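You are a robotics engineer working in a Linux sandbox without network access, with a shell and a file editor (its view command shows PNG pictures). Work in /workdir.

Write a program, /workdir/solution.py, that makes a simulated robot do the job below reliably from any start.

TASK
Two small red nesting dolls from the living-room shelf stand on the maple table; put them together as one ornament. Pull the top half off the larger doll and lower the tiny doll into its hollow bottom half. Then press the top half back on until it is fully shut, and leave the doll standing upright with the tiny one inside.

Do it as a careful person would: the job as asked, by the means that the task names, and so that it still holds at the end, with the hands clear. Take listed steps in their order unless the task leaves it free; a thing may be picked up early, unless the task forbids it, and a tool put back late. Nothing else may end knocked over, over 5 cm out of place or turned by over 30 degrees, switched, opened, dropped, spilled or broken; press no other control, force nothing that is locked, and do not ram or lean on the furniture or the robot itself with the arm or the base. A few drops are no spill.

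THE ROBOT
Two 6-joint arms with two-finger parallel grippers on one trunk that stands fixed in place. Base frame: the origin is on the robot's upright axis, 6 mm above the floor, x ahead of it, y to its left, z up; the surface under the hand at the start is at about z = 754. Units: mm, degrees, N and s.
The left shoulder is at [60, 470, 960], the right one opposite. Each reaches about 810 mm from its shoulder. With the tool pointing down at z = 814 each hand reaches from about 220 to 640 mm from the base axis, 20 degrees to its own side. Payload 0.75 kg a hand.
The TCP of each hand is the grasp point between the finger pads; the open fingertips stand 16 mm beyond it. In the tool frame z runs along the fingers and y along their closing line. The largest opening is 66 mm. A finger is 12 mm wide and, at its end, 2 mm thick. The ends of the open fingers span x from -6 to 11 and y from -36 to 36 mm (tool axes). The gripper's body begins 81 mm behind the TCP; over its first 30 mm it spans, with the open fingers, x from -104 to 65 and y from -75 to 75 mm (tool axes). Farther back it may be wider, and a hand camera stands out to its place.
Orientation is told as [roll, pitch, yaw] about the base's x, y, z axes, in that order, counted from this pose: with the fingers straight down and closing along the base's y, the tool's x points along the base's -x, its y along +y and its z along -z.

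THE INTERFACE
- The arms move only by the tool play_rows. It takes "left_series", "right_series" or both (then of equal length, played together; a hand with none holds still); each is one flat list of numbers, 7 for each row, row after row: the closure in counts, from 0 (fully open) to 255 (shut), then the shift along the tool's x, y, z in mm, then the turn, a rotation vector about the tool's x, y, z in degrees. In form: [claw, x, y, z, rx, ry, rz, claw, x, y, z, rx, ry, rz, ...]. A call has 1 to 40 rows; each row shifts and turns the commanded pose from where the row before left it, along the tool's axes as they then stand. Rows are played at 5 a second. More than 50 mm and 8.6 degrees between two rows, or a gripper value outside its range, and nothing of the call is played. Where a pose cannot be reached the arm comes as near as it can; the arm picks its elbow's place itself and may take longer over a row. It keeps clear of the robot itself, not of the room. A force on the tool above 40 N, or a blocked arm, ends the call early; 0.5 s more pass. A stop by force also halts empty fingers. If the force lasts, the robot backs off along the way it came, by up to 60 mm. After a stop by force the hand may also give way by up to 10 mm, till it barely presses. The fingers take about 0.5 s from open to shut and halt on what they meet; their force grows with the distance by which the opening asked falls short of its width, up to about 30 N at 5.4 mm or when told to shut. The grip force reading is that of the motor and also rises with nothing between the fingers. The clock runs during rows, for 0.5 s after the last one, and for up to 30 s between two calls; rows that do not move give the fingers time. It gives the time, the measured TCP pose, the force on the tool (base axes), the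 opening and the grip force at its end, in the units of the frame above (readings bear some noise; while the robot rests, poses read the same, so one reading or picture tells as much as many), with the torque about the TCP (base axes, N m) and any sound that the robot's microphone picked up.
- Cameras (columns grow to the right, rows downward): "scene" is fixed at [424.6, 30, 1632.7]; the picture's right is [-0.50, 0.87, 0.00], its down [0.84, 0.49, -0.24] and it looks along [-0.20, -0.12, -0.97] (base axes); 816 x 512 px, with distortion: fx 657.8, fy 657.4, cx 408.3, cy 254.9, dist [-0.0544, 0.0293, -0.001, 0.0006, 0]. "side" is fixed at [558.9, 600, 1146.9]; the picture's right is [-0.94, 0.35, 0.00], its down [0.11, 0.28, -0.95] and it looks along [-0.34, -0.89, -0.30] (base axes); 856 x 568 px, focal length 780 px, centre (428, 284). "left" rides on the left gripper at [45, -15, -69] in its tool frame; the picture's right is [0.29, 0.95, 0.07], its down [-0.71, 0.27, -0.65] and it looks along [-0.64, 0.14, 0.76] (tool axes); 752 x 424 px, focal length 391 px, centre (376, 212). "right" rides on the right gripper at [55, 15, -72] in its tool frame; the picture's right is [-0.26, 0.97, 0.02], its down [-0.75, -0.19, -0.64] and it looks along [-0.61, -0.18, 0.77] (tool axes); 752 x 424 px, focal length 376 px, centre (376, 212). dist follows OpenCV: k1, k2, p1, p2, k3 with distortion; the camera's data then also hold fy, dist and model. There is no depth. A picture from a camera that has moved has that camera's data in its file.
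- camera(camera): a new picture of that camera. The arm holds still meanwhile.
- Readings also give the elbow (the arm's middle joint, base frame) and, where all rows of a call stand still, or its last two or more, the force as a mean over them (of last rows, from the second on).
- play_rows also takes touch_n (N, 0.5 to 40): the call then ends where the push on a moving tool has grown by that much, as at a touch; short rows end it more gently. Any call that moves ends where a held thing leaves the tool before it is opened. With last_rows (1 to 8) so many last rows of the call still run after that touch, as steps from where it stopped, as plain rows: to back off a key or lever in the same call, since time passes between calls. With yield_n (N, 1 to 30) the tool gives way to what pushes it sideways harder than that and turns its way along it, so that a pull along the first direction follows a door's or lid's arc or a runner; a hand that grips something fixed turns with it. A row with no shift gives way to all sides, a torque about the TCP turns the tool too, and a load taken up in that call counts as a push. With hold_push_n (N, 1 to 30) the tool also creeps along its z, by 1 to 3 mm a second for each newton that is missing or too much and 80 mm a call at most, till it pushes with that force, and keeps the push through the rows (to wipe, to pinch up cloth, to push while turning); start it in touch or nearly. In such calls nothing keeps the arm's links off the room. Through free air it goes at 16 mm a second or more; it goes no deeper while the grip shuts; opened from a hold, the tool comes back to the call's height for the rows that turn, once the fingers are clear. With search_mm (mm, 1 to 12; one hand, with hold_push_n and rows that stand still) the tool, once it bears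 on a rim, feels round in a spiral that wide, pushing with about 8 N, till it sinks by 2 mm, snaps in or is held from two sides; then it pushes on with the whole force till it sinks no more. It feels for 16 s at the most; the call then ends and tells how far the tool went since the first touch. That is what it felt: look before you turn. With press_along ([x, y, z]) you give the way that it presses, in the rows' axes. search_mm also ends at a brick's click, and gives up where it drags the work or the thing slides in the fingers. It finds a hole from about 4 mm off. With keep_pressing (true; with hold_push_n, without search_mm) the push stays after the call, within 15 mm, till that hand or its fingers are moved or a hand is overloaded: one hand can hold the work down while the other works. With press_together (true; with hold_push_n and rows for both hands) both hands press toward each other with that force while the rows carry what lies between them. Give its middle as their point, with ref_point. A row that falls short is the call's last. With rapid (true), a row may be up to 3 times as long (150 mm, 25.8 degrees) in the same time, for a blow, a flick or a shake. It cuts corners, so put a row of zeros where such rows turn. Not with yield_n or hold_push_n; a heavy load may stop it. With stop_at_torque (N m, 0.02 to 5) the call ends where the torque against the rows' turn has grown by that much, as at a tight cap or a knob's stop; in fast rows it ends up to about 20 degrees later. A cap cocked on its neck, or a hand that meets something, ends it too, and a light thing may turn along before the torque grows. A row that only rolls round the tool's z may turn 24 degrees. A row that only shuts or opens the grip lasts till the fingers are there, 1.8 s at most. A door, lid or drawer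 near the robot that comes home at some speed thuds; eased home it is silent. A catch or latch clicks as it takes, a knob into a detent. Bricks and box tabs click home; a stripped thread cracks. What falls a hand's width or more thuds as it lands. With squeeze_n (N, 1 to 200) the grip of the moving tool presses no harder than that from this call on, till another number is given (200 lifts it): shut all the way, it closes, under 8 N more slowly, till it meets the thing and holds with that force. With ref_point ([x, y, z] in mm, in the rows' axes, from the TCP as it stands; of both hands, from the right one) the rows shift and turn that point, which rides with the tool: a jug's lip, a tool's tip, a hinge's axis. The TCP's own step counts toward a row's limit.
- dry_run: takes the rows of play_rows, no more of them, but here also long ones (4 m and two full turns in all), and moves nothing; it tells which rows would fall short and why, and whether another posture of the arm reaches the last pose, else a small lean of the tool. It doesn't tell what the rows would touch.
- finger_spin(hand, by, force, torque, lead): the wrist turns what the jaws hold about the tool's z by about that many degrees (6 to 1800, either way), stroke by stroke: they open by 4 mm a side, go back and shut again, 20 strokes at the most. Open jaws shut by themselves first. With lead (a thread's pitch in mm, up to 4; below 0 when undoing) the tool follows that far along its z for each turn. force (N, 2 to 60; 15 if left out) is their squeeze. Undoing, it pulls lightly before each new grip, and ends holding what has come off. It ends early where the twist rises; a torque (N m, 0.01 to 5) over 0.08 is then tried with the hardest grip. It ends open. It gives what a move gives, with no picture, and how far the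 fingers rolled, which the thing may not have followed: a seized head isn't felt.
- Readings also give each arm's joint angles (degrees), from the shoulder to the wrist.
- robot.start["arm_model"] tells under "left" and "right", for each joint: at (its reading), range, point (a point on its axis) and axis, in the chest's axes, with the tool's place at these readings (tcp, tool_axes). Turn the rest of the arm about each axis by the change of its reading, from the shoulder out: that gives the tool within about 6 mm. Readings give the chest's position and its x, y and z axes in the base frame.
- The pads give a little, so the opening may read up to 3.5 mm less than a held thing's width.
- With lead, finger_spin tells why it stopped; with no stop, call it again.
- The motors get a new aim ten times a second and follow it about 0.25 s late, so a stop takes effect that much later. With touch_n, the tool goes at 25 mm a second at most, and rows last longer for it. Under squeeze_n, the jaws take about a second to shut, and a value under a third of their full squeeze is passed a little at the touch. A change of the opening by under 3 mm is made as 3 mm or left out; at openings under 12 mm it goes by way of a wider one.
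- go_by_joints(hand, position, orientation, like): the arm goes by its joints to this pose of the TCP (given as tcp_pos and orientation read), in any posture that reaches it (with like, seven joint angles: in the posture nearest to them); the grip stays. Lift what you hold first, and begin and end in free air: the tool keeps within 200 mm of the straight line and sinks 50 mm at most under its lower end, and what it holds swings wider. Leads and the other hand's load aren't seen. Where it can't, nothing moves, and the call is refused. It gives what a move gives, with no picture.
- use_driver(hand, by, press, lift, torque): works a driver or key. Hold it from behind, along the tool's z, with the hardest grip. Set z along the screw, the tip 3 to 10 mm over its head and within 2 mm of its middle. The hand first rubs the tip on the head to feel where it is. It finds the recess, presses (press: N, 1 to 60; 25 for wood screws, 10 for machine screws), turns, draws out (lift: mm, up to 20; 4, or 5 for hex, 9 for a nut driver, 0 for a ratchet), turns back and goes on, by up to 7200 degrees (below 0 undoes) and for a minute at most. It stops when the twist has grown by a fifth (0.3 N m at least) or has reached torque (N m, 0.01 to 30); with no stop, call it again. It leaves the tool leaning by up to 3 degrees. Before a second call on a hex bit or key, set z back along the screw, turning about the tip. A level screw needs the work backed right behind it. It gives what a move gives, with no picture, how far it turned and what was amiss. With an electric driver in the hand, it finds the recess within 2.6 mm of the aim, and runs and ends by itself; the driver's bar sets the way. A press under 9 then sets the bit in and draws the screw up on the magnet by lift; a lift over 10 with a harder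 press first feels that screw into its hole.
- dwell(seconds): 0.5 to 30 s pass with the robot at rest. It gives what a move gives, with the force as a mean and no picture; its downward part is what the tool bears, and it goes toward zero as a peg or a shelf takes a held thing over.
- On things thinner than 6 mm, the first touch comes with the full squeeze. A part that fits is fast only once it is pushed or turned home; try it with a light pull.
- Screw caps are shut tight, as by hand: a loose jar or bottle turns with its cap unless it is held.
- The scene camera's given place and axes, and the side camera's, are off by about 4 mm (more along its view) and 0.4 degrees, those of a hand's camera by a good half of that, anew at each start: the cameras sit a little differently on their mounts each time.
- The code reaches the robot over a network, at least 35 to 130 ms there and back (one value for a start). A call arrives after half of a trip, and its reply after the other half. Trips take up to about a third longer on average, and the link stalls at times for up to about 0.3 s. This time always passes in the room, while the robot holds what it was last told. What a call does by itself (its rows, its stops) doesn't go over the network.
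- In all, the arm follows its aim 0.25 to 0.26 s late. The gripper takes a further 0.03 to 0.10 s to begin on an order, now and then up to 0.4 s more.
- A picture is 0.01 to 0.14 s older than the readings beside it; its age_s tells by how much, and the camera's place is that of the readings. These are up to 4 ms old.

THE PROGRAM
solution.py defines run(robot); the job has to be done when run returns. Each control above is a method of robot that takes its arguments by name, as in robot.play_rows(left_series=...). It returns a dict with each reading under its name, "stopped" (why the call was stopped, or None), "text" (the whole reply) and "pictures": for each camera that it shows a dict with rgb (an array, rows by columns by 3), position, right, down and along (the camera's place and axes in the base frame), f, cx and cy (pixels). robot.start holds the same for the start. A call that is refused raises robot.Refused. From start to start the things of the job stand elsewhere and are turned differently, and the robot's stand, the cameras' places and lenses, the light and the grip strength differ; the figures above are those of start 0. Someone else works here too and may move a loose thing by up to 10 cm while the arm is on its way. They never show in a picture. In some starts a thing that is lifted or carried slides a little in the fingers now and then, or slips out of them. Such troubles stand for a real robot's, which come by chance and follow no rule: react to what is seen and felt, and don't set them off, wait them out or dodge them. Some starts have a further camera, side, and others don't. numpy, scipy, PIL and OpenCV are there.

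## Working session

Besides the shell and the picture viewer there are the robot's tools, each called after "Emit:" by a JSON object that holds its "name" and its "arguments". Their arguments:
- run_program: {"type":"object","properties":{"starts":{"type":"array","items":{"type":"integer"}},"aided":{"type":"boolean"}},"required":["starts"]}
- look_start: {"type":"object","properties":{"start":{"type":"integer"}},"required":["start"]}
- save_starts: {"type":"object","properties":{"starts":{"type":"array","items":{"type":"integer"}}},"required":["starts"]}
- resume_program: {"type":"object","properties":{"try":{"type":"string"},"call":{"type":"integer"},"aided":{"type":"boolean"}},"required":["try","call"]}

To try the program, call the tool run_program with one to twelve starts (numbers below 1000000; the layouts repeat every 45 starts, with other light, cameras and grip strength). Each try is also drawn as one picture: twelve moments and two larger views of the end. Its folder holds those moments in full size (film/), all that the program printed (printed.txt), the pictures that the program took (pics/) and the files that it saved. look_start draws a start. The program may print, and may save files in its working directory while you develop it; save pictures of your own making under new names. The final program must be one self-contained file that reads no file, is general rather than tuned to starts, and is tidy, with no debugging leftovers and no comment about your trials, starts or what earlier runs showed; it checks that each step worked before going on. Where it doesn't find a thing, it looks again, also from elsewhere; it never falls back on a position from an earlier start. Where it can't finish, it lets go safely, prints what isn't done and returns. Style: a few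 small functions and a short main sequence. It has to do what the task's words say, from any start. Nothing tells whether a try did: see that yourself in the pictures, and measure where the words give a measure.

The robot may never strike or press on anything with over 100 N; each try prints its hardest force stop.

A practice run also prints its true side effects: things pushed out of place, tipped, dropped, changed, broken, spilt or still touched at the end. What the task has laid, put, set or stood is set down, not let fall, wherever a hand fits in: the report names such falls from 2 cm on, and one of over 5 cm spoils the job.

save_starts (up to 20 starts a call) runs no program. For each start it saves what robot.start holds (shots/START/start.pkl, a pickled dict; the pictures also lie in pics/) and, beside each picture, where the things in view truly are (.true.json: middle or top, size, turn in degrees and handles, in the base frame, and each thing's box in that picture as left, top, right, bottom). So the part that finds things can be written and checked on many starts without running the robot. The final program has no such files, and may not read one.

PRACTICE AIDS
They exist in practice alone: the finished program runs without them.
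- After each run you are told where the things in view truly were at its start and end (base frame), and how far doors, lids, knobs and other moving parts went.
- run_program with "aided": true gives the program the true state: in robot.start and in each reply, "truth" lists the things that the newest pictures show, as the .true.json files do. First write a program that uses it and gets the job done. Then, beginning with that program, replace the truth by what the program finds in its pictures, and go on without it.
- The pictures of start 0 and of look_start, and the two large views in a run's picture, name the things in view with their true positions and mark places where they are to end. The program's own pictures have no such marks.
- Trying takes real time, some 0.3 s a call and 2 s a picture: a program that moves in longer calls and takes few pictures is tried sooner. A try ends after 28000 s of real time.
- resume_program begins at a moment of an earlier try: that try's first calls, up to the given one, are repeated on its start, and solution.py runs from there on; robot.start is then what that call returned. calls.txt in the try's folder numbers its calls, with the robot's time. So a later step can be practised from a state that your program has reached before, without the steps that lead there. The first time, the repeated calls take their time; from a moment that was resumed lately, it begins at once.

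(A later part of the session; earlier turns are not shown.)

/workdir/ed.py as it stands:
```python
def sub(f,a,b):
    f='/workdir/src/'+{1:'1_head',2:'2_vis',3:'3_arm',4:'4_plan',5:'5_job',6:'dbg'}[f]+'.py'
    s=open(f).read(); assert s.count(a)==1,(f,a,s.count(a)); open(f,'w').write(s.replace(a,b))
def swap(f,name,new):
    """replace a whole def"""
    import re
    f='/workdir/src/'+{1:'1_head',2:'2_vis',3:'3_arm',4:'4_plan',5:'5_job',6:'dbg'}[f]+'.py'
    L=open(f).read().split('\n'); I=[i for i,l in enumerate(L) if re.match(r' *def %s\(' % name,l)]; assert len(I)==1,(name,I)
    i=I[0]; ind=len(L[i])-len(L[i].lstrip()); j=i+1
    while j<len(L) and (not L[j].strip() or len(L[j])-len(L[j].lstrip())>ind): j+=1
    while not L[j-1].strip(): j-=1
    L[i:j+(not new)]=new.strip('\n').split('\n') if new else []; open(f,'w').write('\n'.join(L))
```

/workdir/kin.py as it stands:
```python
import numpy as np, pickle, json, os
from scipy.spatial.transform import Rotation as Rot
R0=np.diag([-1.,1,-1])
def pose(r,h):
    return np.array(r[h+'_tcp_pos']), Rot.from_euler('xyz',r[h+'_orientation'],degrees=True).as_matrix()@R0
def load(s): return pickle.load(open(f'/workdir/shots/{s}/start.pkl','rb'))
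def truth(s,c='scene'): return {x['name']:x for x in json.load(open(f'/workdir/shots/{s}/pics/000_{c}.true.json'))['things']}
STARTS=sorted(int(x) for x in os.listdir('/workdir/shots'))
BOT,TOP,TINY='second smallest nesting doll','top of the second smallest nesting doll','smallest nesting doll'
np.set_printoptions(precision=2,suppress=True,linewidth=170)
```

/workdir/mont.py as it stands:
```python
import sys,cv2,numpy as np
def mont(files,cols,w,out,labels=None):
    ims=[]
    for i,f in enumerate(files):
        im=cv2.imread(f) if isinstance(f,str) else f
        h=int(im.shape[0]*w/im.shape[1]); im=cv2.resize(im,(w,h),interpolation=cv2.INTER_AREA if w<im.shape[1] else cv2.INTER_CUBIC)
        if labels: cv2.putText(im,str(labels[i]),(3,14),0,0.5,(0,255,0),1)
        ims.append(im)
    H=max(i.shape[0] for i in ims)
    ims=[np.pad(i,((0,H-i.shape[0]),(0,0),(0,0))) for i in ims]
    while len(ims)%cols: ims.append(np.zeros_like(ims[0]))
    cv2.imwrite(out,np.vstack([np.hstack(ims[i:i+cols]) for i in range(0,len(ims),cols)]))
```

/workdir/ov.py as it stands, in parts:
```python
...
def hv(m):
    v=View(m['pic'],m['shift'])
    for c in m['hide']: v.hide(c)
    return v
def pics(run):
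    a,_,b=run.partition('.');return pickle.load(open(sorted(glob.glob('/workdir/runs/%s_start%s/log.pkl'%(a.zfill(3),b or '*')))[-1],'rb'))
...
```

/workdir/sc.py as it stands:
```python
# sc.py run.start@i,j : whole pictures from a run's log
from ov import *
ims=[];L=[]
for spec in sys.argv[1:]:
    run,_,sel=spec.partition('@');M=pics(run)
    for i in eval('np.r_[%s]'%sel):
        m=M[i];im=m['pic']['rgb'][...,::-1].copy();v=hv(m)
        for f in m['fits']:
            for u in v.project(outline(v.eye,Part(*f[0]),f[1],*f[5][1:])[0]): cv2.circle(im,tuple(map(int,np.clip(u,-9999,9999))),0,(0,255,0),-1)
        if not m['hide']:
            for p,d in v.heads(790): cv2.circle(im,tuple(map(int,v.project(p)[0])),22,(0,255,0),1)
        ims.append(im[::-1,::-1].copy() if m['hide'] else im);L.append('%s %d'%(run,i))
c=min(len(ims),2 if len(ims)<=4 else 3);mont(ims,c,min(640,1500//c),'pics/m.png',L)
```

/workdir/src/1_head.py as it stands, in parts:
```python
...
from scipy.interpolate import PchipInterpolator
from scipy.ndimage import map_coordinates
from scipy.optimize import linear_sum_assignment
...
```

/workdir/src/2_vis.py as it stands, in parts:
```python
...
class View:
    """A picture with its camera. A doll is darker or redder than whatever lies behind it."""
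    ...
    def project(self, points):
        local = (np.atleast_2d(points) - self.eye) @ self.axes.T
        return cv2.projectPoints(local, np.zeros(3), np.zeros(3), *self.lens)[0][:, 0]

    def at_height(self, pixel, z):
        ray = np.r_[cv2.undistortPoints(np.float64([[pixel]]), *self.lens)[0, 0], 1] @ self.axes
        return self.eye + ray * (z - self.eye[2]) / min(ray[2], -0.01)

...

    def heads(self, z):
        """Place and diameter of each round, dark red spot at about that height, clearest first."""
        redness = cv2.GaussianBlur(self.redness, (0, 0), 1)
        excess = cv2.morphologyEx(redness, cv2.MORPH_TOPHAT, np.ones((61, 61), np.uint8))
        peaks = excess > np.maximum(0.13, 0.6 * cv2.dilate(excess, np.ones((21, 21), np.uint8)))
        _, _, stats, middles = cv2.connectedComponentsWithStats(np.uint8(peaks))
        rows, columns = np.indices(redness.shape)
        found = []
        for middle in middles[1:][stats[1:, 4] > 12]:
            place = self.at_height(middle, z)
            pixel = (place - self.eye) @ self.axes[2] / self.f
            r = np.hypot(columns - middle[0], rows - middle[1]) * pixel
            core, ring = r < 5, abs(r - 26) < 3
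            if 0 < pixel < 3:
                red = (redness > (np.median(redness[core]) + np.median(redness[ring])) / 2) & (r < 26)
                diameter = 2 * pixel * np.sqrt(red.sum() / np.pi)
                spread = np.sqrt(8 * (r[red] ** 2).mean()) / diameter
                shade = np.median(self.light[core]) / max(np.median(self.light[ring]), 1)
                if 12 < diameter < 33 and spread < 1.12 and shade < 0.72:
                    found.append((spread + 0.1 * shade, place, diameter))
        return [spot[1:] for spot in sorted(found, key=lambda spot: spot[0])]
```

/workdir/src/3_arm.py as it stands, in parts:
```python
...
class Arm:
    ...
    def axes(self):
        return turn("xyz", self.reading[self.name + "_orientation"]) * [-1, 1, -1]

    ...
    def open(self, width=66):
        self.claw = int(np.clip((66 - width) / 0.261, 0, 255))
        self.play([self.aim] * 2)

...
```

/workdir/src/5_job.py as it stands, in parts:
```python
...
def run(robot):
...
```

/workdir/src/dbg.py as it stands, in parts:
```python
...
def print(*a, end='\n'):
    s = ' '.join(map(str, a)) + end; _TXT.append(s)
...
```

```bash
cd /workdir && ./L 31.1 'plan' 20 | cut -c1-100 | grep -v pic; ./L 31.3 'take right' 26 | cut -c1-100 | grep -v pic | tail -13; python3 ov.py 31.1@5,6 31.3@10,12 31.4@24,26
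```

```text
 plan 4.0 left [512.1 -62.0 760.0] -75 75
 > take left larger doll [512.1 -62.0 760.0] -75
 . l 2.3 [275.0 93.3 1063.9] w 66.1 F [0 0 0]
 . l 7.8 [490.4 16.4 850.2] w 66.1 F [-18 14 2]
 . fit larger doll 0.78 [509.3 -69.2 741.1] moved [-2.8 -7.2 -18.9] tilt [1.5 0.4] H 55.5
 . l 9.6 [490.3 16.1 850.7] w 47.9 F [-18 15 2]
 . l 12.0 [496.8 -28.3 802.8] w 47.9 F [-15 15 7]
 . fit larger doll 0.85 [507.8 -69.8 747.9] moved [-1.4 -0.6 6.8] tilt [2.1 0.7] H 55.5
 . l 14.4 [506.0 -66.7 796.3] w 47.9 F [-22 21 6]
 . fit larger doll 0.73 [508.9 -64.2 749.6] moved [1.1 5.6 1.7] tilt [2.0 0.4] H 55.5
 . l 16.4 [503.5 -52.7 799.9] w 47.9 F [22 -21 -10]
 . l 17.6 [502.4 -51.3 798.7] w 47.9 F [-7 5 -2]
 . l 18.6 [502.2 -51.8 799.1] w 47.9 F [-6 6 -2]
 . fit larger doll 0.80 [502.6 -55.1 756.7] moved [-0.9 -0.0 -0.6] tilt [1.9 0.5] H 48.8
 . l 21.5 [503.0 -52.6 800.6] w 26.0 F [-12 10 0]
 . l 22.7 [503.1 -53.0 801.7] w 0.0 F [-3 3 0]
 . r 41.8 [431.7 69.3 776.6] w 46.9 F [-8 -12 8]
 . r 42.8 [431.8 67.3 773.8] w 46.9 F [6 9 -4]
 . fit larger doll 0.63 [438.0 74.6 750.2] moved [2.0 0.9 -0.1] tilt [-2.3 -6.2] H 52.1
 . r 44.1 [434.0 66.4 771.7] w 46.9 F [4 1 -2]
 . r 45.1 [434.0 66.6 771.7] w 46.9 F [-4 -7 0]
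 . r 46.2 [434.5 66.9 771.6] w 46.9 F [-1 -4 0]
 . fit larger doll 0.64 [438.0 74.7 749.9] moved [0.0 0.0 -0.2] tilt [-2.5 -6.2] H 52.1
 . r 49.2 [434.0 67.2 771.0] w 30.3 F [-2 -1 0]
 . r 50.2 [433.8 66.2 769.6] w 28.3 F [-1 -6 0]
 took H 54.1 w 28.3 bias [0.8 4.0 -10.1]
 . fit larger doll 0.64 [443.0 74.9 753.3] moved [4.8 -3.4 -1.8] tilt [-0.3 -1.8] H 54.1
 . held [26.3 1.7 39.6] [2.0 -0.7] 27.3
 . fit larger doll 0.60 [439.1 79.0 749.1] moved [1.1 4.3 -0.9] tilt [-2.3 -6.1] H 54.1
```

View /workdir/pics/m.png

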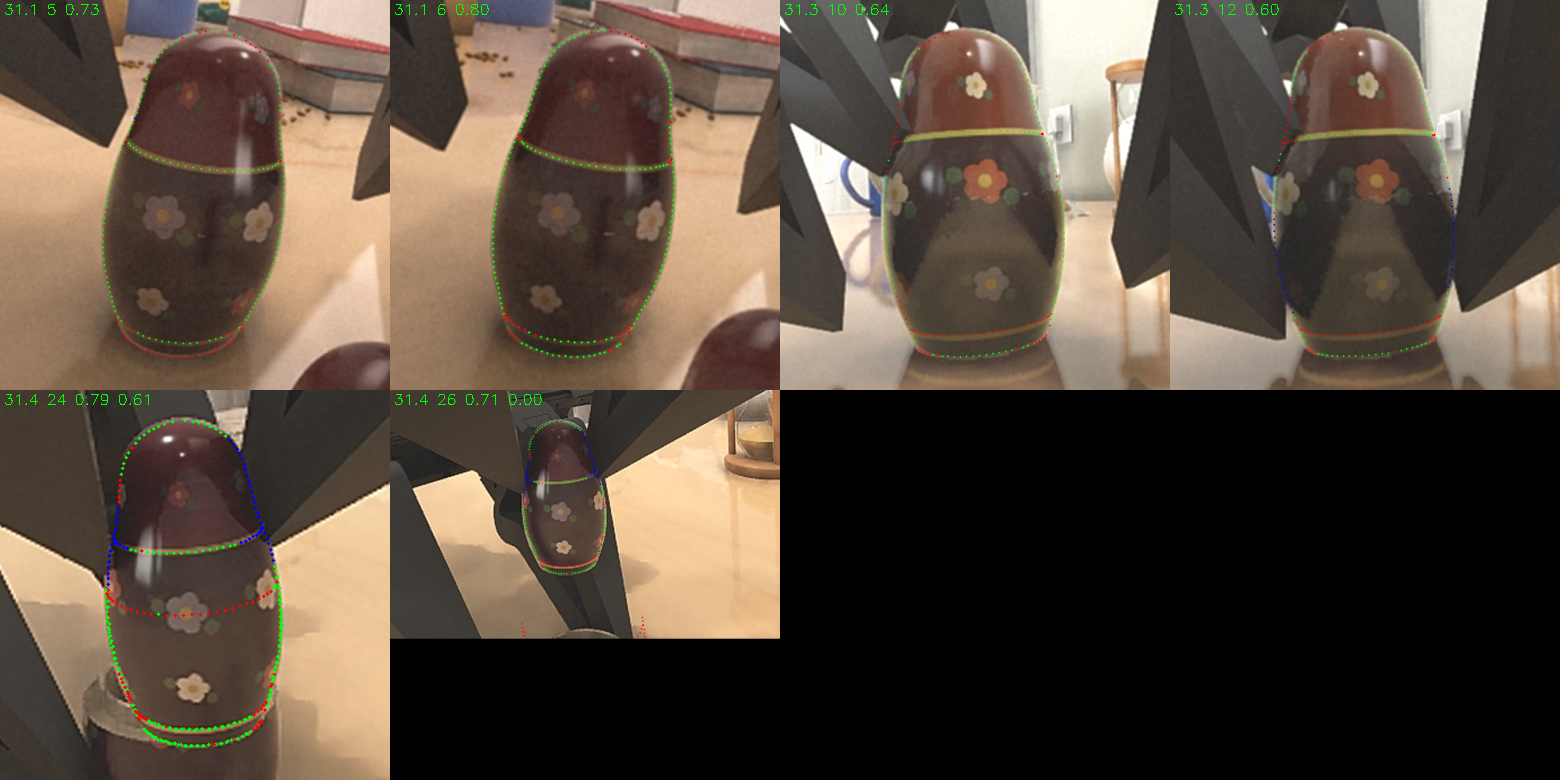

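```bash
cd /workdir && echo == 8; ./L 31.8 'take right top' 60 | grep -v 'held' | cut -c1-130 | tail -32 | head -22; echo == 21; ./L 31.21 | cut -c1-130 | head -12; ./L 31.21 'set_down' 50 | grep -v pic | cut -c1-110 | head -32; echo == 33;  ./L 31.33 | cut -c1-150 | head -22 | tail -13; echo == 39;  ./L 31.39 | cut -c1-150 | head -22 | tail -12
```

```text
== 8
== 21
 > find larger doll tiny doll
 survey [(array([465.0,-802.0]),18),(array([529.0,-730.0]),28)] {'larger doll': array([529.1,-729.5]),'tiny doll': array([464.8,-8
 plan 13.6 right [500.0 -80.0 760.0] 75 -75
 > take right larger doll [529.1 -729.5 760.0] 0
 took H 60.7 w 31.9 bias [-11.2 9.2 -0.4]
 > set_down [500.0 -80.0 760.0] 75
 > carry [500.0 -80.0 760.0] 75 45
 > take left larger doll [500.0 -80.0 760.0] -75
the left camera does not show the larger doll where it should be
 > recover
 > set_down [529.1 -729.5 760.0] 0
 > carry [529.1 -729.5 760.0] 0 45
 > set_down [500.0 -80.0 760.0] 75
 > carry [500.0 -80.0 760.0] 75 45
 . r 26.3 [515.4 -717.7 856.2] w 31.9 F [0 3 -9]
 . r 34.0 [491.1 -75.9 850.6] w 31.9 F [-15 -10 3]
 . fit larger doll 0.94 [492.5 -71.8 801.9] moved [-0.0 2.8 -1.9] tilt [-2.6 2.9] H 60.7
 . held [29.4 0.2 39.1] [0.3 -0.5] 31.9
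 . r 36.2 [491.4 -77.0 818.0] w 31.9 F [5 3 5]
 . r 37.2 [489.6 -77.5 817.3] w 31.9 F [-5 -3 -3]
 . r 38.3 [490.4 -77.3 818.6] w 31.9 F [-9 -6 -2]
 . r 39.3 [489.6 -77.2 817.7] w 31.9 F [4 2 -2]
 . r 40.4 [491.3 -77.4 818.6] w 31.9 F [14 10 -7]
 . r 41.4 [490.0 -76.9 818.2] w 31.9 F [6 3 -2]
 . r 42.4 [488.3 -76.5 817.8] w 31.9 F [-6 -2 -3]
 . r 44.1 [489.7 -75.8 809.0] w 31.9 F [2 2 5]
 . r 45.1 [488.5 -76.3 807.2] w 31.9 F [5 2 5]
 . r 46.6 [488.2 -76.7 802.3] w 31.9 F [-13 -10 6]
 . r 47.7 [487.7 -76.3 800.0] w 31.9 F [-14 -9 6]
 . r 48.7 [488.0 -75.5 796.4] w 31.9 F [-14 -9 6]
 . r 49.8 [489.7 -76.6 795.3] w 31.9 F [2 1 3]
 . r 51.4 [488.8 -76.8 791.0] w 31.9 F [-3 -1 4]
 . r 52.5 [488.8 -77.6 790.6] w 31.9 F [-1 0 -2]
 > take left larger doll [500.0 -80.0 760.0] -75
 . l 53.5 [289.1 -21.9 974.1] w 66.1 F [2 -5 2]
 . l 60.0 [478.6 0.7 875.8] w 66.1 F [-16 12 2]
 . fit larger doll 0.37 [482.3 -80.3 728.1] moved [-17.7 -0.3 -31.9] tilt [0.1 1.0] H 60.7
the left camera does not show the larger doll where it should be
 > recover
 > set_down [529.1 -729.5 760.0] 0
 > carry [529.1 -729.5 760.0] 0 45
 . r 62.9 [489.5 -78.1 836.2] w 31.9 F [-2 1 -8]
 . r 70.6 [514.7 -718.8 853.4] w 31.9 F [-11 9 5]
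 . fit larger doll 0.90 [522.7 -722.1 805.2] moved [0.2 -0.2 -0.1] tilt [-3.7 -0.5] H 60.7
== 33
 r [-0.3 0.3 -0.0] [0 3] 0.61 0.55 l [0.2 -1.1 0.8] [0 1] 0.54 0.71 = [-0.4 0.3 0.4] sec[492,-88,758]/5 sma[590,-578,773]/98 top[494,-86,786]/5
 > pull
 HEARD pop 86.0
 r [-2.6 0.5 20.1] [0 0] 0.73 0.51 l [-1.0 -2.1 20.3] [1 -1] 0.56 0.83 = [-1.9 0.4 19.9] sec[492,-88,753]/5 sma[590,-578,773]/98 top[493,-86,800]/5
 survey [(array([591.0,-561.0]),15)] {'tiny doll': array([591.4,-560.9])}
 spot 0.6 60 [571.6 -675.4 760.0] clutter 0.00094714336
 > set_down [571.6 -675.4 760.0] 60
 > carry [571.6 -675.4 760.0] 60 45
 > find tiny doll
 survey [(array([591.0,-561.0]),16),(array([568.0,-674.0]),28)] {'tiny doll': array([591.4,-561.0]),'top half': array([567.8,-674.0])}
 plan 1.2 right [500.0 -80.0 760.0] 75 -75
 > take right tiny doll [591.4 -561.0 760.0] 50
the right camera does not show the tiny doll where it should be
== 39
 r [-0.8 -2.5 0.2] [-2 0] 0.68 0.54 l [0.2 -1.0 1.2] [1 0] 0.64 0.44 = [-0.1 -1.1 0.5] sec[450,51,776]/0 sma[380,9,780]/0 top[450,50,803]/0
 > pull
 r [-3.3 -0.5 14.6] [-1 2] 0.84 0.61 l [-2.2 -0.5 15.2] [1 1] 0.61 0.66 = [-2.9 0.4 14.7] sec[451,50,775]/0 sma[380,9,780]/0 top[449,50,816]/1
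 survey [(array([377.0,0.0]),17)] {'tiny doll': array([377.0,0.3])}
 spot 1.6 80 [379.8 -85.3 760.0] clutter 0.015938776
 > set_down [379.8 -85.3 760.0] 80
 > carry [379.8 -85.3 760.0] 80 45
 > find tiny doll
 survey [(array([374.0,-79.0]),24),(array([377.0,0.0]),16)] {'tiny doll': array([377.3,0.3]),'top half': array([373.6,-78.9])}
 plan 1.1 right [450.0 40.0 760.0] 80 -70
 > take right tiny doll [377.3 0.3 760.0] 30
the right camera does not show the tiny doll where it should be
```

```bash
cd /workdir && ./L 31.8 | grep -v ' = \[' | cut -c1-150 | sed -n '3p;/left top/,$p' | head -14; ./L 31.8 'take left top' 60 | sed -n '/took/,$p' | head -9 | cut -c1-130;  echo == 33; ./L 31.33 'plan' 30 | grep -E 'pic|take|\. r' | cut -c1-90 | head -12; echo == 39; ./L 31.39 'take right tiny' 30 | grep -E 'pic|fit|survey' | cut -c1-120 | head -9;  ./L 31.21 'recover' 200 | tail -42 | head -22 | grep -v fit| cut -c1-110; python3 sc.py 31.21@8 31.33@4,5 31.39@25
```

```text
 plan 1.8 right [437.2 -32.8 760.0] 75 -75
 > take left top half [994.7 396.1 760.0] -5
the left arm was stopped: stopped in row 25 (left hand): the force on the tool passed its limit at 40 N (the readings are from after the stop); the co
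 > recover
Traceback (most recent call last):
 File "solution.py",line 890,in run
 job.close_doll()
 ~~~~~~~~~~~~~~^^
 File "solution.py",line 839,in close_doll
 self.fetch(TOP,self.top_heading)
 ~~~~~~~~~~^^^^^^^^^^^^^^^^^^^^^^^
 File "solution.py",line 721,in fetch
 self.take(self.worker,part,place,self.heading_for(part,place,liked)[1])
 ~~~~~~~~~^^^^^^^^^^^^^^^^^^^^^^^^^^^^^^^^^^^^^^^^^^^^^^^^^^^^^^^^^^^^^^^^^^^
== 33
 > take right larger doll [571.6 -675.4 760.0] 5
 . r 2.5 [173.8 -810.2 1029.5] w 66.1 F [-1 3 -2]
 . r 6.5 [485.5 -679.9 846.7] w 66.1 F [-9 9 4]
 . pic 3 sec[573,-672,778]/0 sma[570,-616,782]/0 top[573,-672,806]/0
 . r 8.2 [486.4 -679.5 847.1] w 47.9 F [-8 6 4]
 . r 11.2 [516.7 -694.8 834.2] w 47.9 F [2 0 6]
 . r 12.2 [514.9 -688.2 834.8] w 47.9 F [11 -7 -11]
 . r 13.2 [513.7 -686.8 832.1] w 47.9 F [4 -5 -3]
 . pic 4 sec[573,-672,778]/0 sma[570,-616,782]/0 top[573,-672,806]/0
 . r 15.7 [550.7 -681.9 814.4] w 47.9 F [-11 6 6]
 . r 16.7 [549.5 -681.4 813.0] w 47.9 F [5 -4 -3]
 . pic 5 sec[573,-672,778]/0 sma[570,-616,782]/0 top[573,-672,806]/0
== 39
 . pic 21 sec[451,50,775]/0 sma[380,9,780]/0 top[379,-72,777]/0
 . fit tiny doll 0.82 [377.2 22.1 761.4] moved [4.1 7.9 -4.8] tilt [0.7 -0.3] H 57.2
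 . pic 22 sec[451,50,775]/0 sma[405,-48,780]/0 top[379,-72,777]/0
 . fit tiny doll 0.43 [382.3 30.8 782.6] moved [5.1 8.6 21.2] tilt [3.7 0.2] H 57.2
 . pic 23 sec[451,50,775]/0 sma[405,-48,780]/0 top[379,-72,777]/0
 . pic 24 sec[451,50,775]/0 sma[405,-48,780]/0 top[379,-72,777]/0
 survey [(array([374.0,-79.0]),25)] {'top half': array([373.5,-78.9])}
 . pic 25 sec[451,50,775]/0 sma[405,-48,780]/0 top[379,-72,777]/0
 survey [(array([374.0,-79.0]),25)] {'top half': array([373.5,-78.9])}
 old = getattr(cls,name); setattr(cls,name,lambda s,*a,**k: fn(old,s,*a,**k))
 ~~^^^^^^^^^^^^^^^^^
 File "solution.py",line 925,in fn
 print(' >',name,*[x.name if hasattr(x,'name') else np.round(x,1) for x in a if not callable(x)]); r = old(s,*
 ~~~^^^^^^^^^^^^
 File "solution.py",line 871,in recover
 self.set_down(self.home,self.heading_for(DOLL,self.home)[1])
 ~~~~~~~~~~~~~^^^^^^^^^^^^^^^^^^^^^^^^^^^^^^^^^^^^^^^^^^^^^^^^^
 File "solution.py",line 909,in <lambda>
 old = getattr(cls,name); setattr(cls,name,lambda s,*a,**k: fn(old,s,*a,**k))
 ~~^^^^^^^^^^^^^^^^^
 File "solution.py",line 925,in fn
 print(' >',name,*[x.name if hasattr(x,'name') else np.round(x,1) for x in a if not callable(x)]); r = old(s,*
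 ~~~^^^^^^^^^^^^
 File "solution.py",line 664,in set_down
 self.carry(place,heading,45)
 ~~~~~~~~~~^^^^^^^^^^^^^^^^^^^^
 File "solution.py",line 909,in <lambda>
 old = getattr(cls,name); setattr(cls,name,lambda s,*a,**k: fn(old,s,*a,**k))
 ~~^^^^^^^^^^^^^^^^^
 File "solution.py",line 925,in fn
 print(' >',name,*[x.name if hasattr(x,'name') else np.round(x,1) for x in a if not callable(x)]); r = old(s,*
```

View /workdir/pics/m.png

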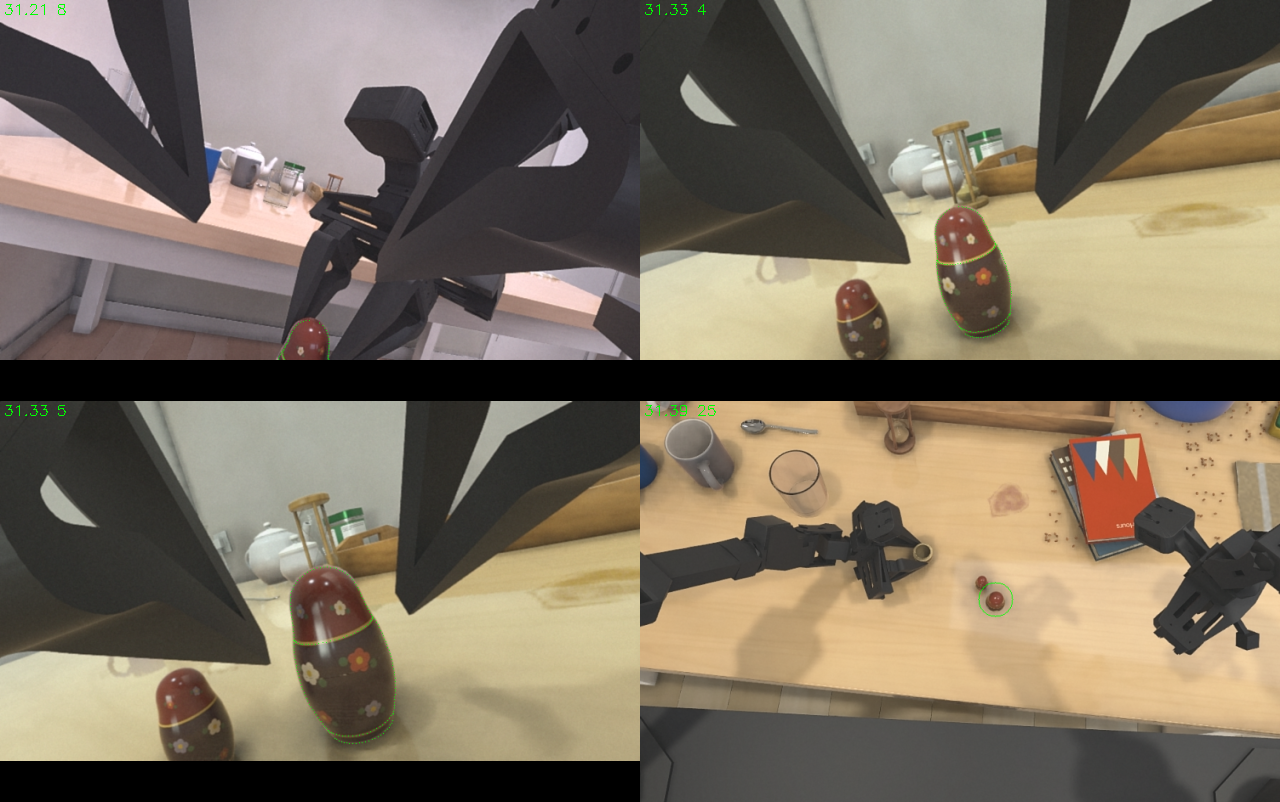

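```bash
cd /workdir && cat > ev.py <<'EOF'
# ev.py run[.start] : when things tipped or jumped while not held, and the troubles
import sys,re,glob,numpy as np
for spec in sys.argv[1:]:
    r,_,s=spec.partition('.')
    for f in sorted(glob.glob('/workdir/runs/%03d_start%s/log.txt'%(int(r),s or '*'))):
        print('==',f.split('/')[3]);last={};st=[];pic=0
        for l in open(f):
            if l.startswith(' >'): st.append(re.sub(r' +',' ',l[3:].strip())[:44])
            m=re.match(r' +\. pic (\d+)(.*)',l)
            if m:
                for n,x,y,z,t in re.findall(r'(\w{3})\[(-?\d+), (-?\d+), (-?\d+)\]/(\d+)',m[2]):
                    v=np.int_([x,y,z,t]);o=last.get(n,v);last[n]=v
                    if abs(v[3]-o[3])>9 or (np.hypot(*(v-o)[:2])>12 and not any(k.startswith(('carry','hover')) for k in st)): print('  pic',m[1],n,o,'->',v,'|',' ; '.join(st[-2:]))
                st=st[-1:]
            elif l[0] not in ' T\nD': print('  !',l.strip()[:90])
EOF
python3 ev.py 31.8 31.21 31.33 31.9 31.4| grep -v '!.*camera does'; ./L 31.8 | grep -E 'spot|take'; ./L 31.21 'recover' 200 | grep -E 'w [0-9]|>' | tail -12 | cut -c1-90
```

```text
== 031_start8
  ! the right arm was stopped: stopped in row 7 (right hand): the held thing left the tool; th
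  pic 18 top [440 -25 811   2] -> [ 351 -114  766  106] | carry [359.2 -77.8 760.0] 75 45 ; recover
  ! the left arm was stopped: stopped in row 25 (left hand): the force on the tool passed its 
  ! <run_path>.Trouble: the left arm was stopped: stopped in row 25 (left hand): the force on 
  ! <run_path>.Trouble: the left arm was stopped: stopped in row 7 (left hand): the force on t
== 031_start21
  pic 22 sec [446 -74 759   3] -> [ 206 -355   17    0] | take left larger doll [450.0 -80.0 760.0] -8
  ! the larger doll has slid in the right hand
  ! <run_path>.Trouble: the larger doll has slid in the right hand
  ! <run_path>.Trouble: the right arm was stopped: stopped in row 8 (left hand): the held thin
== 031_start33
  pic 7 sma [ 570 -616  782    0] -> [ 590 -578  773   98] | set_down [500.0 -80.0 760.0] 75 ; carry [500.0 -80.0 760.0] 75 45
  ! not done
== 031_start9
  pic 20 sma [ 373 -219  784    0] -> [ 466 -231  784    0] | find tiny doll ; take right tiny doll [ 371.9 -220.9 760.0] 7
  ! done
== 031_start4
  ! neither hand sees the tiny doll at the bottom half
  ! neither hand sees the tiny doll at the bottom half
  ! neither hand sees the tiny doll at the bottom half
  ! neither hand sees the tiny doll at the bottom half
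  ! not done
 > take right larger doll [437.2 -32.8 760.0] 75
 > take left larger doll [437.2 -32.8 760.0] -75
 spot 1.5 75 [359.2 -77.8 760.0] clutter 0.010036879
 > take right tiny doll [298.1 -124.8 760.0] 85
 > take right bottom half [437.2 -32.8 760.0] 70
 > take left top half [994.7 396.1 760.0] -5
 self.take(self.worker,part,place,self.heading_for(part,place,liked)[1])
 File "solution.py",line 611,in take
 > set_down [532.4 -733.2 760.0] 0
 > carry [532.4 -733.2 760.0] 0 45
 . r 192.3 [443.3 -76.6 832.3] w 0.0 F [-3 -2 2]
<run_path>.Trouble: the larger doll has slid in the right hand
 File "solution.py",line 909,in <lambda>
 print(' >',name,*[x.name if hasattr(x,'name') else np.round(x,1) for x in a if not callab
 File "solution.py",line 909,in <lambda>
 print(' >',name,*[x.name if hasattr(x,'name') else np.round(x,1) for x in a if not callab
 File "solution.py",line 909,in <lambda>
 print(' >',name,*[x.name if hasattr(x,'name') else np.round(x,1) for x in a if not callab
 File "solution.py",line 909,in <lambda>
<run_path>.Trouble: the right arm was stopped: stopped in row 8 (left hand): the held thin
```

```bash
cd /workdir && ./L 31.8 'took' 48 | grep -E 'held|took|\. r |>' | cut -c1-100 | head -22; ./L 31.21 | grep -E 'took|plan|^the|pull' | cut -c1-100; python3 - <<'EOF'
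import glob,re
for f in sorted(glob.glob('/workdir/runs/03[01]_*/log.txt')):
    o=[];last=None
    for l in open(f):
        if 'took' in l: last=None
        m=re.search(r'held \[(.*?)\] \[(.*?)\] (.*)',l)
        if m:
            import numpy as np
            v=np.float64((m[1]+' '+m[2]+' '+m[3]).split())
            if last is not None and (abs(v-last)[:3].max()>3.5 or abs(v-last)[3:5].max()>5 or abs(v-last)[5]>.6): o.append('%s %s'%(st,(v-last).round(1)))
            last=v
        if l.startswith(' >'): st=l.split()[1]
    print(f.split('/')[3],*o[:4])
EOF
```

```text
 took H 57.7 w 30.4 bias [4.7 2.3 -3.8]
 > take left larger doll [437.2 -32.8 760.0] -75
 took H 58.4 w 32.2 bias [-2.9 9.0 -10.8]
 . held [27.3 -0.6 39.7] [-1.3 -0.5] 30.4
 . held [9.3 0.1 20.6] [-1.3 0.8] 30.4
 > pull
 . r 51.1 [443.1 -36.3 812.1] w 30.4 F [10 9 -10]
 . r 53.1 [443.3 -35.2 816.4] w 30.4 F [-4 -2 -2]
 . held [9.0 0.2 20.8] [-0.8 0.5] 30.4
 plan 13.6 right [500.0 -80.0 760.0] 75 -75
 took H 60.7 w 31.9 bias [-11.2 9.2 -0.4]
the left camera does not show the larger doll where it should be
 plan 13.7 right [450.0 -80.0 760.0] 70 -80
 took H 61.0 w 32.0 bias [-8.9 8.4 -2.2]
 took H 60.1 w 24.5 bias [-17.1 -6.0 -20.4]
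the larger doll has slid in the right hand
030_start0 take [-17.6  -0.5 -19.4  -0.5   1.4   0. ]
030_start2 take [-18.1   0.8 -19.4   0.8   2.1   0. ] carry [ 2.6  0.1  2.7  5.8 -1.1 -1.8]
030_start5 take [-18.    0.5 -19.7   0.4   1.8   0. ]
030_start6 take [-17.7   0.2 -18.9   0.7   1.4   0. ]
031_start1
031_start10 take [-16.5   0.4 -18.5   0.5   1.7   0. ]
031_start11 take [-17.5  -0.7 -18.2   0.1   1.2   0. ]
031_start21
031_start3 take [-16.9  -0.9 -17.7   0.    0.8   0. ]
031_start33 take [-20.7  -0.2 -17.2   0.7   2.    0. ]
031_start39 take [-17.9  -0.4 -18.5   0.4   2.3   0. ]
031_start4 take [-16.3   0.  -17.9   0.6   1.5   0. ]
031_start5 take [-17.8   0.2 -19.8   0.4   1.7   0. ]
031_start7 take [-15.9  -0.3 -17.4   0.4   2.3   0. ] pull [ 0.2  1.3  2.2 -1.8 -0.6 -0.8]
031_start8 take [-18.    0.7 -19.1   0.    1.3   0. ]
031_start9 take [-17.   -0.3 -19.8   0.6   2.2   0. ] pull [-0.6 -0.3  1.3 -0.6 -0.6 -0.8]
```

```bash
cd /workdir && cat > t_lie.py <<'EOF'
from ov import *
import kin
rows=[[],[],[]]
for run,name in (('30.5',kin.TINY),('31.1',kin.TOP),('31.3',kin.TOP),('31.3',kin.BOT),('31.8',kin.TOP),('31.33',kin.TINY),('31.39',kin.TINY)):
    m=[m for m in pics(run) if m['pic']['rgb'].shape[1]!=752 and m['truth'] and any(t['name']==name for t in m['truth']) and not m['hide']][-1]
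    t=[t for t in m['truth'] if t['name']==name][0];v=hv(m);x,y=v.project(np.float64(t['centre']))[0].round().astype(int)
    c=lambda a:cv2.resize(a[y-35:y+35,x-35:x+35],(210,210),interpolation=cv2.INTER_CUBIC)
    g=lambda a:np.dstack([np.uint8(np.clip(c(a)*255,0,255))]*3)
    rows[0].append(c(m['pic']['rgb'][...,::-1].copy()));rows[1].append(g(v.redness+.1));rows[2].append(g((v.tone-2.5)/3))
print(t)
cv2.imwrite('pics/m.png',np.vstack([np.hstack(r) for r in rows]))
EOF
python3 t_lie.py; cp pics/m.png pics/m2.png; python3 ov.py 31.21@18:22; ./L 31.21 'plan 13.7' 80 | sed -n '/take left/,/slid/p' | grep -v pic | cut -c1-100 | tail -12;  python3 -c "
import cv2,numpy as np
a,b=cv2.imread('pics/m2.png'),cv2.imread('pics/m.png');b=cv2.resize(b,(a.shape[1],b.shape[0]*a.shape[1]//b.shape[1]));cv2.imwrite('pics/m.png',np.vstack([a,b]))"
```

```text
{'name': 'smallest nesting doll', 'centre': [405.0, -48.0, 780.0], 'size': [21.0, 21.0, 37.0], 'yaw': 18.0, 'tilt': 0, 'foot_top_z': [761.0, 798.0]}
 . l 178.5 [427.4 -83.2 768.6] w 50.9 F [-9 8 4]
 . fit larger doll 0.60 [433.7 -86.6 740.1] moved [4.4 3.5 -1.1] tilt [-1.7 1.3] H 61.0
 . l 180.1 [431.0 -78.0 760.3] w 50.9 F [2 -5 3]
 . l 181.1 [431.8 -78.3 763.3] w 50.9 F [-10 9 2]
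 . l 182.2 [432.4 -77.7 764.0] w 50.9 F [-5 4 0]
 . fit larger doll 0.70 [432.9 -86.0 739.6] moved [-0.8 0.5 -0.4] tilt [0.3 -0.1] H 61.0
 . l 188.4 [430.7 -78.4 764.3] w 33.8 F [-2 4 0]
 HEARD pop,thud 188.4
 . l 189.4 [431.5 -76.6 761.8] w 24.5 F [-5 6 0]
 took H 60.1 w 24.5 bias [-17.1 -6.0 -20.4]
 . fit larger doll 0.32 [443.5 -80.1 739.8] moved [1.3 -7.1 1.3] tilt [-3.1 3.2] H 60.1
the larger doll has slid in the right hand
```

View /workdir/pics/m.png

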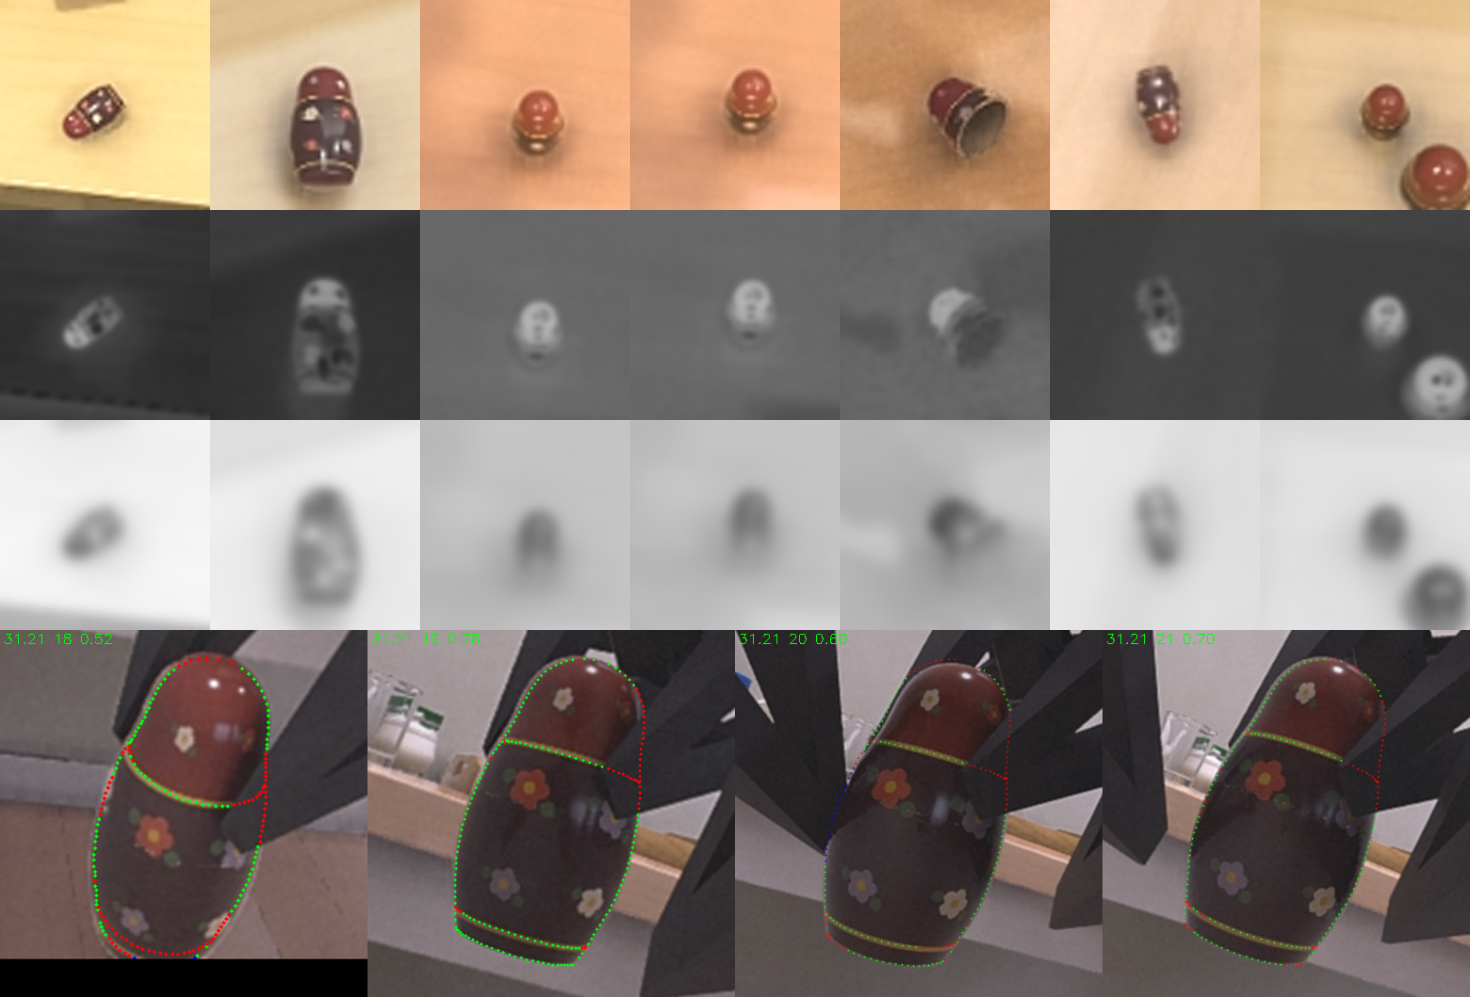

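```bash
cd /workdir && python3 - <<'EOF'
from ed import *
swap(2,'heads','''
    def heads(self, z):
        """Place and diameter of each small, dark red spot at about that height, roundest first."""
        blurred = cv2.GaussianBlur(self.redness, (0, 0), 3.5)
        excess = cv2.morphologyEx(blurred, cv2.MORPH_TOPHAT, np.ones((61, 61), np.uint8))
        peaks = (blurred == cv2.dilate(blurred, np.ones((15, 15), np.uint8))) & (excess > 0.1)
        grid, found = np.mgrid[-30:31, -30:31], []
        r = np.hypot(*grid)
        for peak in np.argwhere(peaks & (self.free > 0)):
            scale = self.f / ((self.at_height(peak[::-1], z) - self.eye) @ self.axes[2])
            pixels = peak[:, None, None] + scale * grid
            redness, light = (cv2.medianBlur(map_coordinates(m, pixels, order=1, mode="nearest"), 5)
                              for m in (self.redness, self.light))
            core, ring = r < 5, abs(r - 27) < 3
            level = (np.median(redness[core]) + np.median(redness[ring])) / 2
            labels = cv2.connectedComponents(np.uint8(redness > level), connectivity=4)[1]
            spot = binary_fill_holes(labels == np.median(labels[core & (redness >= level)]))
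            diameter = 2 * np.sqrt(spot.sum() / np.pi)
            shade = np.median(light[core]) / max(np.median(light[ring]), 1)
            if scale > 0.3 and 10 < diameter < 40 and shade < 0.72:
                spread = np.sqrt(8 * grid[:, spot].var(axis=1).sum()) / diameter
                place = self.at_height(pixels[::-1, spot].mean(1), z)
                if spread < 1.4 and all(norm(place - other[1]) > 12 for other in found):
                    found.append((spread + 0.1 * shade, place, diameter))
        return [spot[1:] for spot in sorted(found, key=lambda spot: spot[0])]
''')
sub(1,"import map_coordinates","import binary_fill_holes, map_coordinates")
EOF
cat > t_heads.py <<'EOF'
from ov import *
import kin,time
np.set_printoptions(precision=2,suppress=True,linewidth=200)
items=[(str(s),View(kin.load(s)['pictures']['scene']),list(kin.truth(s).values())) for s in kin.STARTS]
for run in sys.argv[1:]:
    items+=[('%s@%d'%(run,i),hv(m),m['truth']) for i,m in enumerate(pics(run)) if i>2 and not m['hide']][:7]
st={};fp=[];t0=time.time()
for n,v,T in items:
    H=v.heads(790);T={t['name']:t for t in T if 'doll' in t['name']};used=set()
    for k,t in T.items():
        d=[norm((p-t['centre'])[:2]) for p,_ in H]+[99];i=np.argmin(d)
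        if d[i]<28: used.add(i)
        if k==kin.BOT or t['centre'][2]>812: continue
        if d[i]>28: print('miss',n,k[:3],t['centre'],t['tilt']);continue
        st.setdefault((k[:3],t['tilt']>45),[]).append((H[i][1],H[i][1]/min(t['size'][:2]),d[i],i))
    fp+=[(n,i,p[:2].round(),round(d)) for i,(p,d) in enumerate(H) if i not in used and min(norm((p-t['centre'])[:2]) for t in T.values())<330]
for k,v in st.items(): print(k,len(v),np.min(v,0),np.median(v,0),np.max(v,0))
print(len(fp),fp[:14],(time.time()-t0)/len(items))
EOF
python3 t_heads.py 30.5 31.1 31.3 31.8 31.33 31.39 2>&1 | tail -20
```

```text
miss 31.8@17 top [440.0, -25.0, 811.0] 2
miss 31.33@18 top [493.0, -86.0, 800.0] 5
('sma', False) 79 [13.54  0.66  1.2   0.  ] [16.31  0.79  6.01  0.  ] [19.38  0.88 18.32  1.  ]
('top', False) 72 [21.47  0.68  1.17  0.  ] [25.23  0.8   6.89  1.  ] [29.23  0.88 15.68  1.  ]
('sma', True) 11 [15.14  0.66 16.86  0.  ] [15.31  0.67 17.21  1.  ] [18.54  0.84 20.72  1.  ]
('top', True) 9 [14.88  0.45  1.56  1.  ] [16.58  0.57  1.72  1.  ] [17.19  0.59  7.04  1.  ]
23 [('3', 2, array([641., 327.]), 39), ('4', 2, array([656., 109.]), 35), ('9', 2, array([ 552., -408.]), 37), ('9', 4, array([ 665., -372.]), 15), ('9', 6, array([ 658., -341.]), 35), ('16', 2, array([ 566., -283.]), 36), ('16', 3, array([ 615., -192.]), 35), ('16', 4, array([ 558., -213.]), 16), ('25', 3, array([726., 110.]), 39), ('28', 4, array([ 489., -164.]), 26), ('29', 3, array([696., 111.]), 40), ('29', 4, array([ 510., -308.]), 25), ('29', 5, array([ 495., -200.]), 19), ('32', 2, array([ 482., -150.]), 19)] 0.05077891349792481
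```

```bash
cd /workdir && cp src/2_vis.py /tmp/v.py && python3 - <<'EOF'
from ed import *
sub(2,"place, diameter))\n","place, (diameter, spread, shade, np.median(redness[core]) - np.median(redness[ring]), np.percentile(abs(redness[ring]-np.median(redness[ring])),60), np.percentile(light[ring],30)/np.percentile(light[ring],80))))\n")
EOF
python3 - <<'EOF'
from ov import *
import kin,glob
np.set_printoptions(precision=2,suppress=True,linewidth=200)
items=[(str(s),View(kin.load(s)['pictures']['scene']),list(kin.truth(s).values())) for s in kin.STARTS]
for run in '30.0 30.2 30.6 30.5 31.1 31.3 31.4 31.7 31.9 31.10 31.11 31.8 31.33 31.39'.split():
    items+=[('%s@%d'%(run,i),hv(m),m['truth']) for i,m in enumerate(pics(run)) if i>2 and not m['hide']][:5]
A=[];B=[]
for n,v,T in items:
    for p,f in v.heads(790):
        d=min(norm((p-t['centre'])[:2]) for t in T if 'doll' in t['name'])
        if d<28: A.append(f)
        elif d<400 and f[0]<34: B.append(f);print(n,p[:2].round(),np.array(f))
print(len(A));print(np.percentile(A,[0,3,50,97,100],axis=0))
EOF
cp /tmp/v.py src/2_vis.py
```

```text
8 [ 516. -429.] [12.1   1.08  0.67  0.44  0.03  0.73]
9 [ 672. -395.] [18.3   1.16  0.52  0.66  0.18  0.4 ]
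9 [ 665. -372.] [14.71  1.15  0.6   0.63  0.29  0.51]
9 [ 694. -450.] [30.07  1.28  0.59  0.83  0.11  0.39]
12 [ 721. -155.] [16.12  1.23  0.72  0.58  0.09  0.37]
16 [ 558. -213.] [15.88  1.19  0.7   0.77  0.04  0.55]
19 [ 665. -266.] [19.02  1.13  0.34  0.86  0.15  0.64]
19 [ 645. -284.] [20.31  1.18  0.33  0.73  0.18  0.64]
25 [ 751. -475.] [12.36  1.02  0.7   0.62  0.01  0.56]
28 [ 603. -196.] [12.82  1.09  0.68  0.67  0.15  0.69]
28 [ 605. -220.] [15.22  1.15  0.57  0.61  0.16  0.45]
28 [ 489. -164.] [25.76  1.16  0.46  0.78  0.08  0.68]
28 [ 617. -163.] [29.03  1.38  0.43  0.79  0.13  0.71]
29 [ 510. -308.] [25.41  1.19  0.63  0.73  0.06  0.45]
29 [ 495. -200.] [18.64  1.2   0.67  0.18  0.01  0.89]
32 [ 482. -150.] [19.15  1.09  0.71  0.15  0.01  0.97]
32 [ 625. -353.] [17.7   1.23  0.65  0.72  0.02  0.76]
35 [ 694. -401.] [19.96  1.25  0.71  0.06  0.02  0.82]
36 [516. -26.] [13.82  1.08  0.71  0.13  0.04  0.65]
47 [642. 271.] [32.59  1.21  0.67  0.07  0.02  0.55]
100 [ 539. -354.] [30.28  1.31  0.38  0.68  0.16  0.71]
31.9@19 [ 541. -369.] [19.84  1.16  0.43  0.74  0.05  0.68]
31.8@34 [ 472. -336.] [33.11  1.21  0.54  0.8   0.08  0.7 ]
31.8@34 [ 590. -348.] [27.69  1.29  0.54  0.83  0.09  0.42]
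31.33@23 [ 568. -672.] [27.52  1.01  0.34  0.36  0.    0.95]
31.33@26 [ 568. -673.] [27.41  1.01  0.34  0.36  0.    0.96]
31.33@29 [ 568. -672.] [27.52  1.01  0.34  0.36  0.    0.96]
221
[[13.4   1.    0.26  0.15  0.    0.31]
 [14.46  1.    0.28  0.19  0.    0.49]
 [17.91  1.01  0.37  0.31  0.01  0.89]
 [27.42  1.24  0.63  0.43  0.04  0.97]
 [29.23  1.35  0.72  0.51  0.06  0.98]]
```

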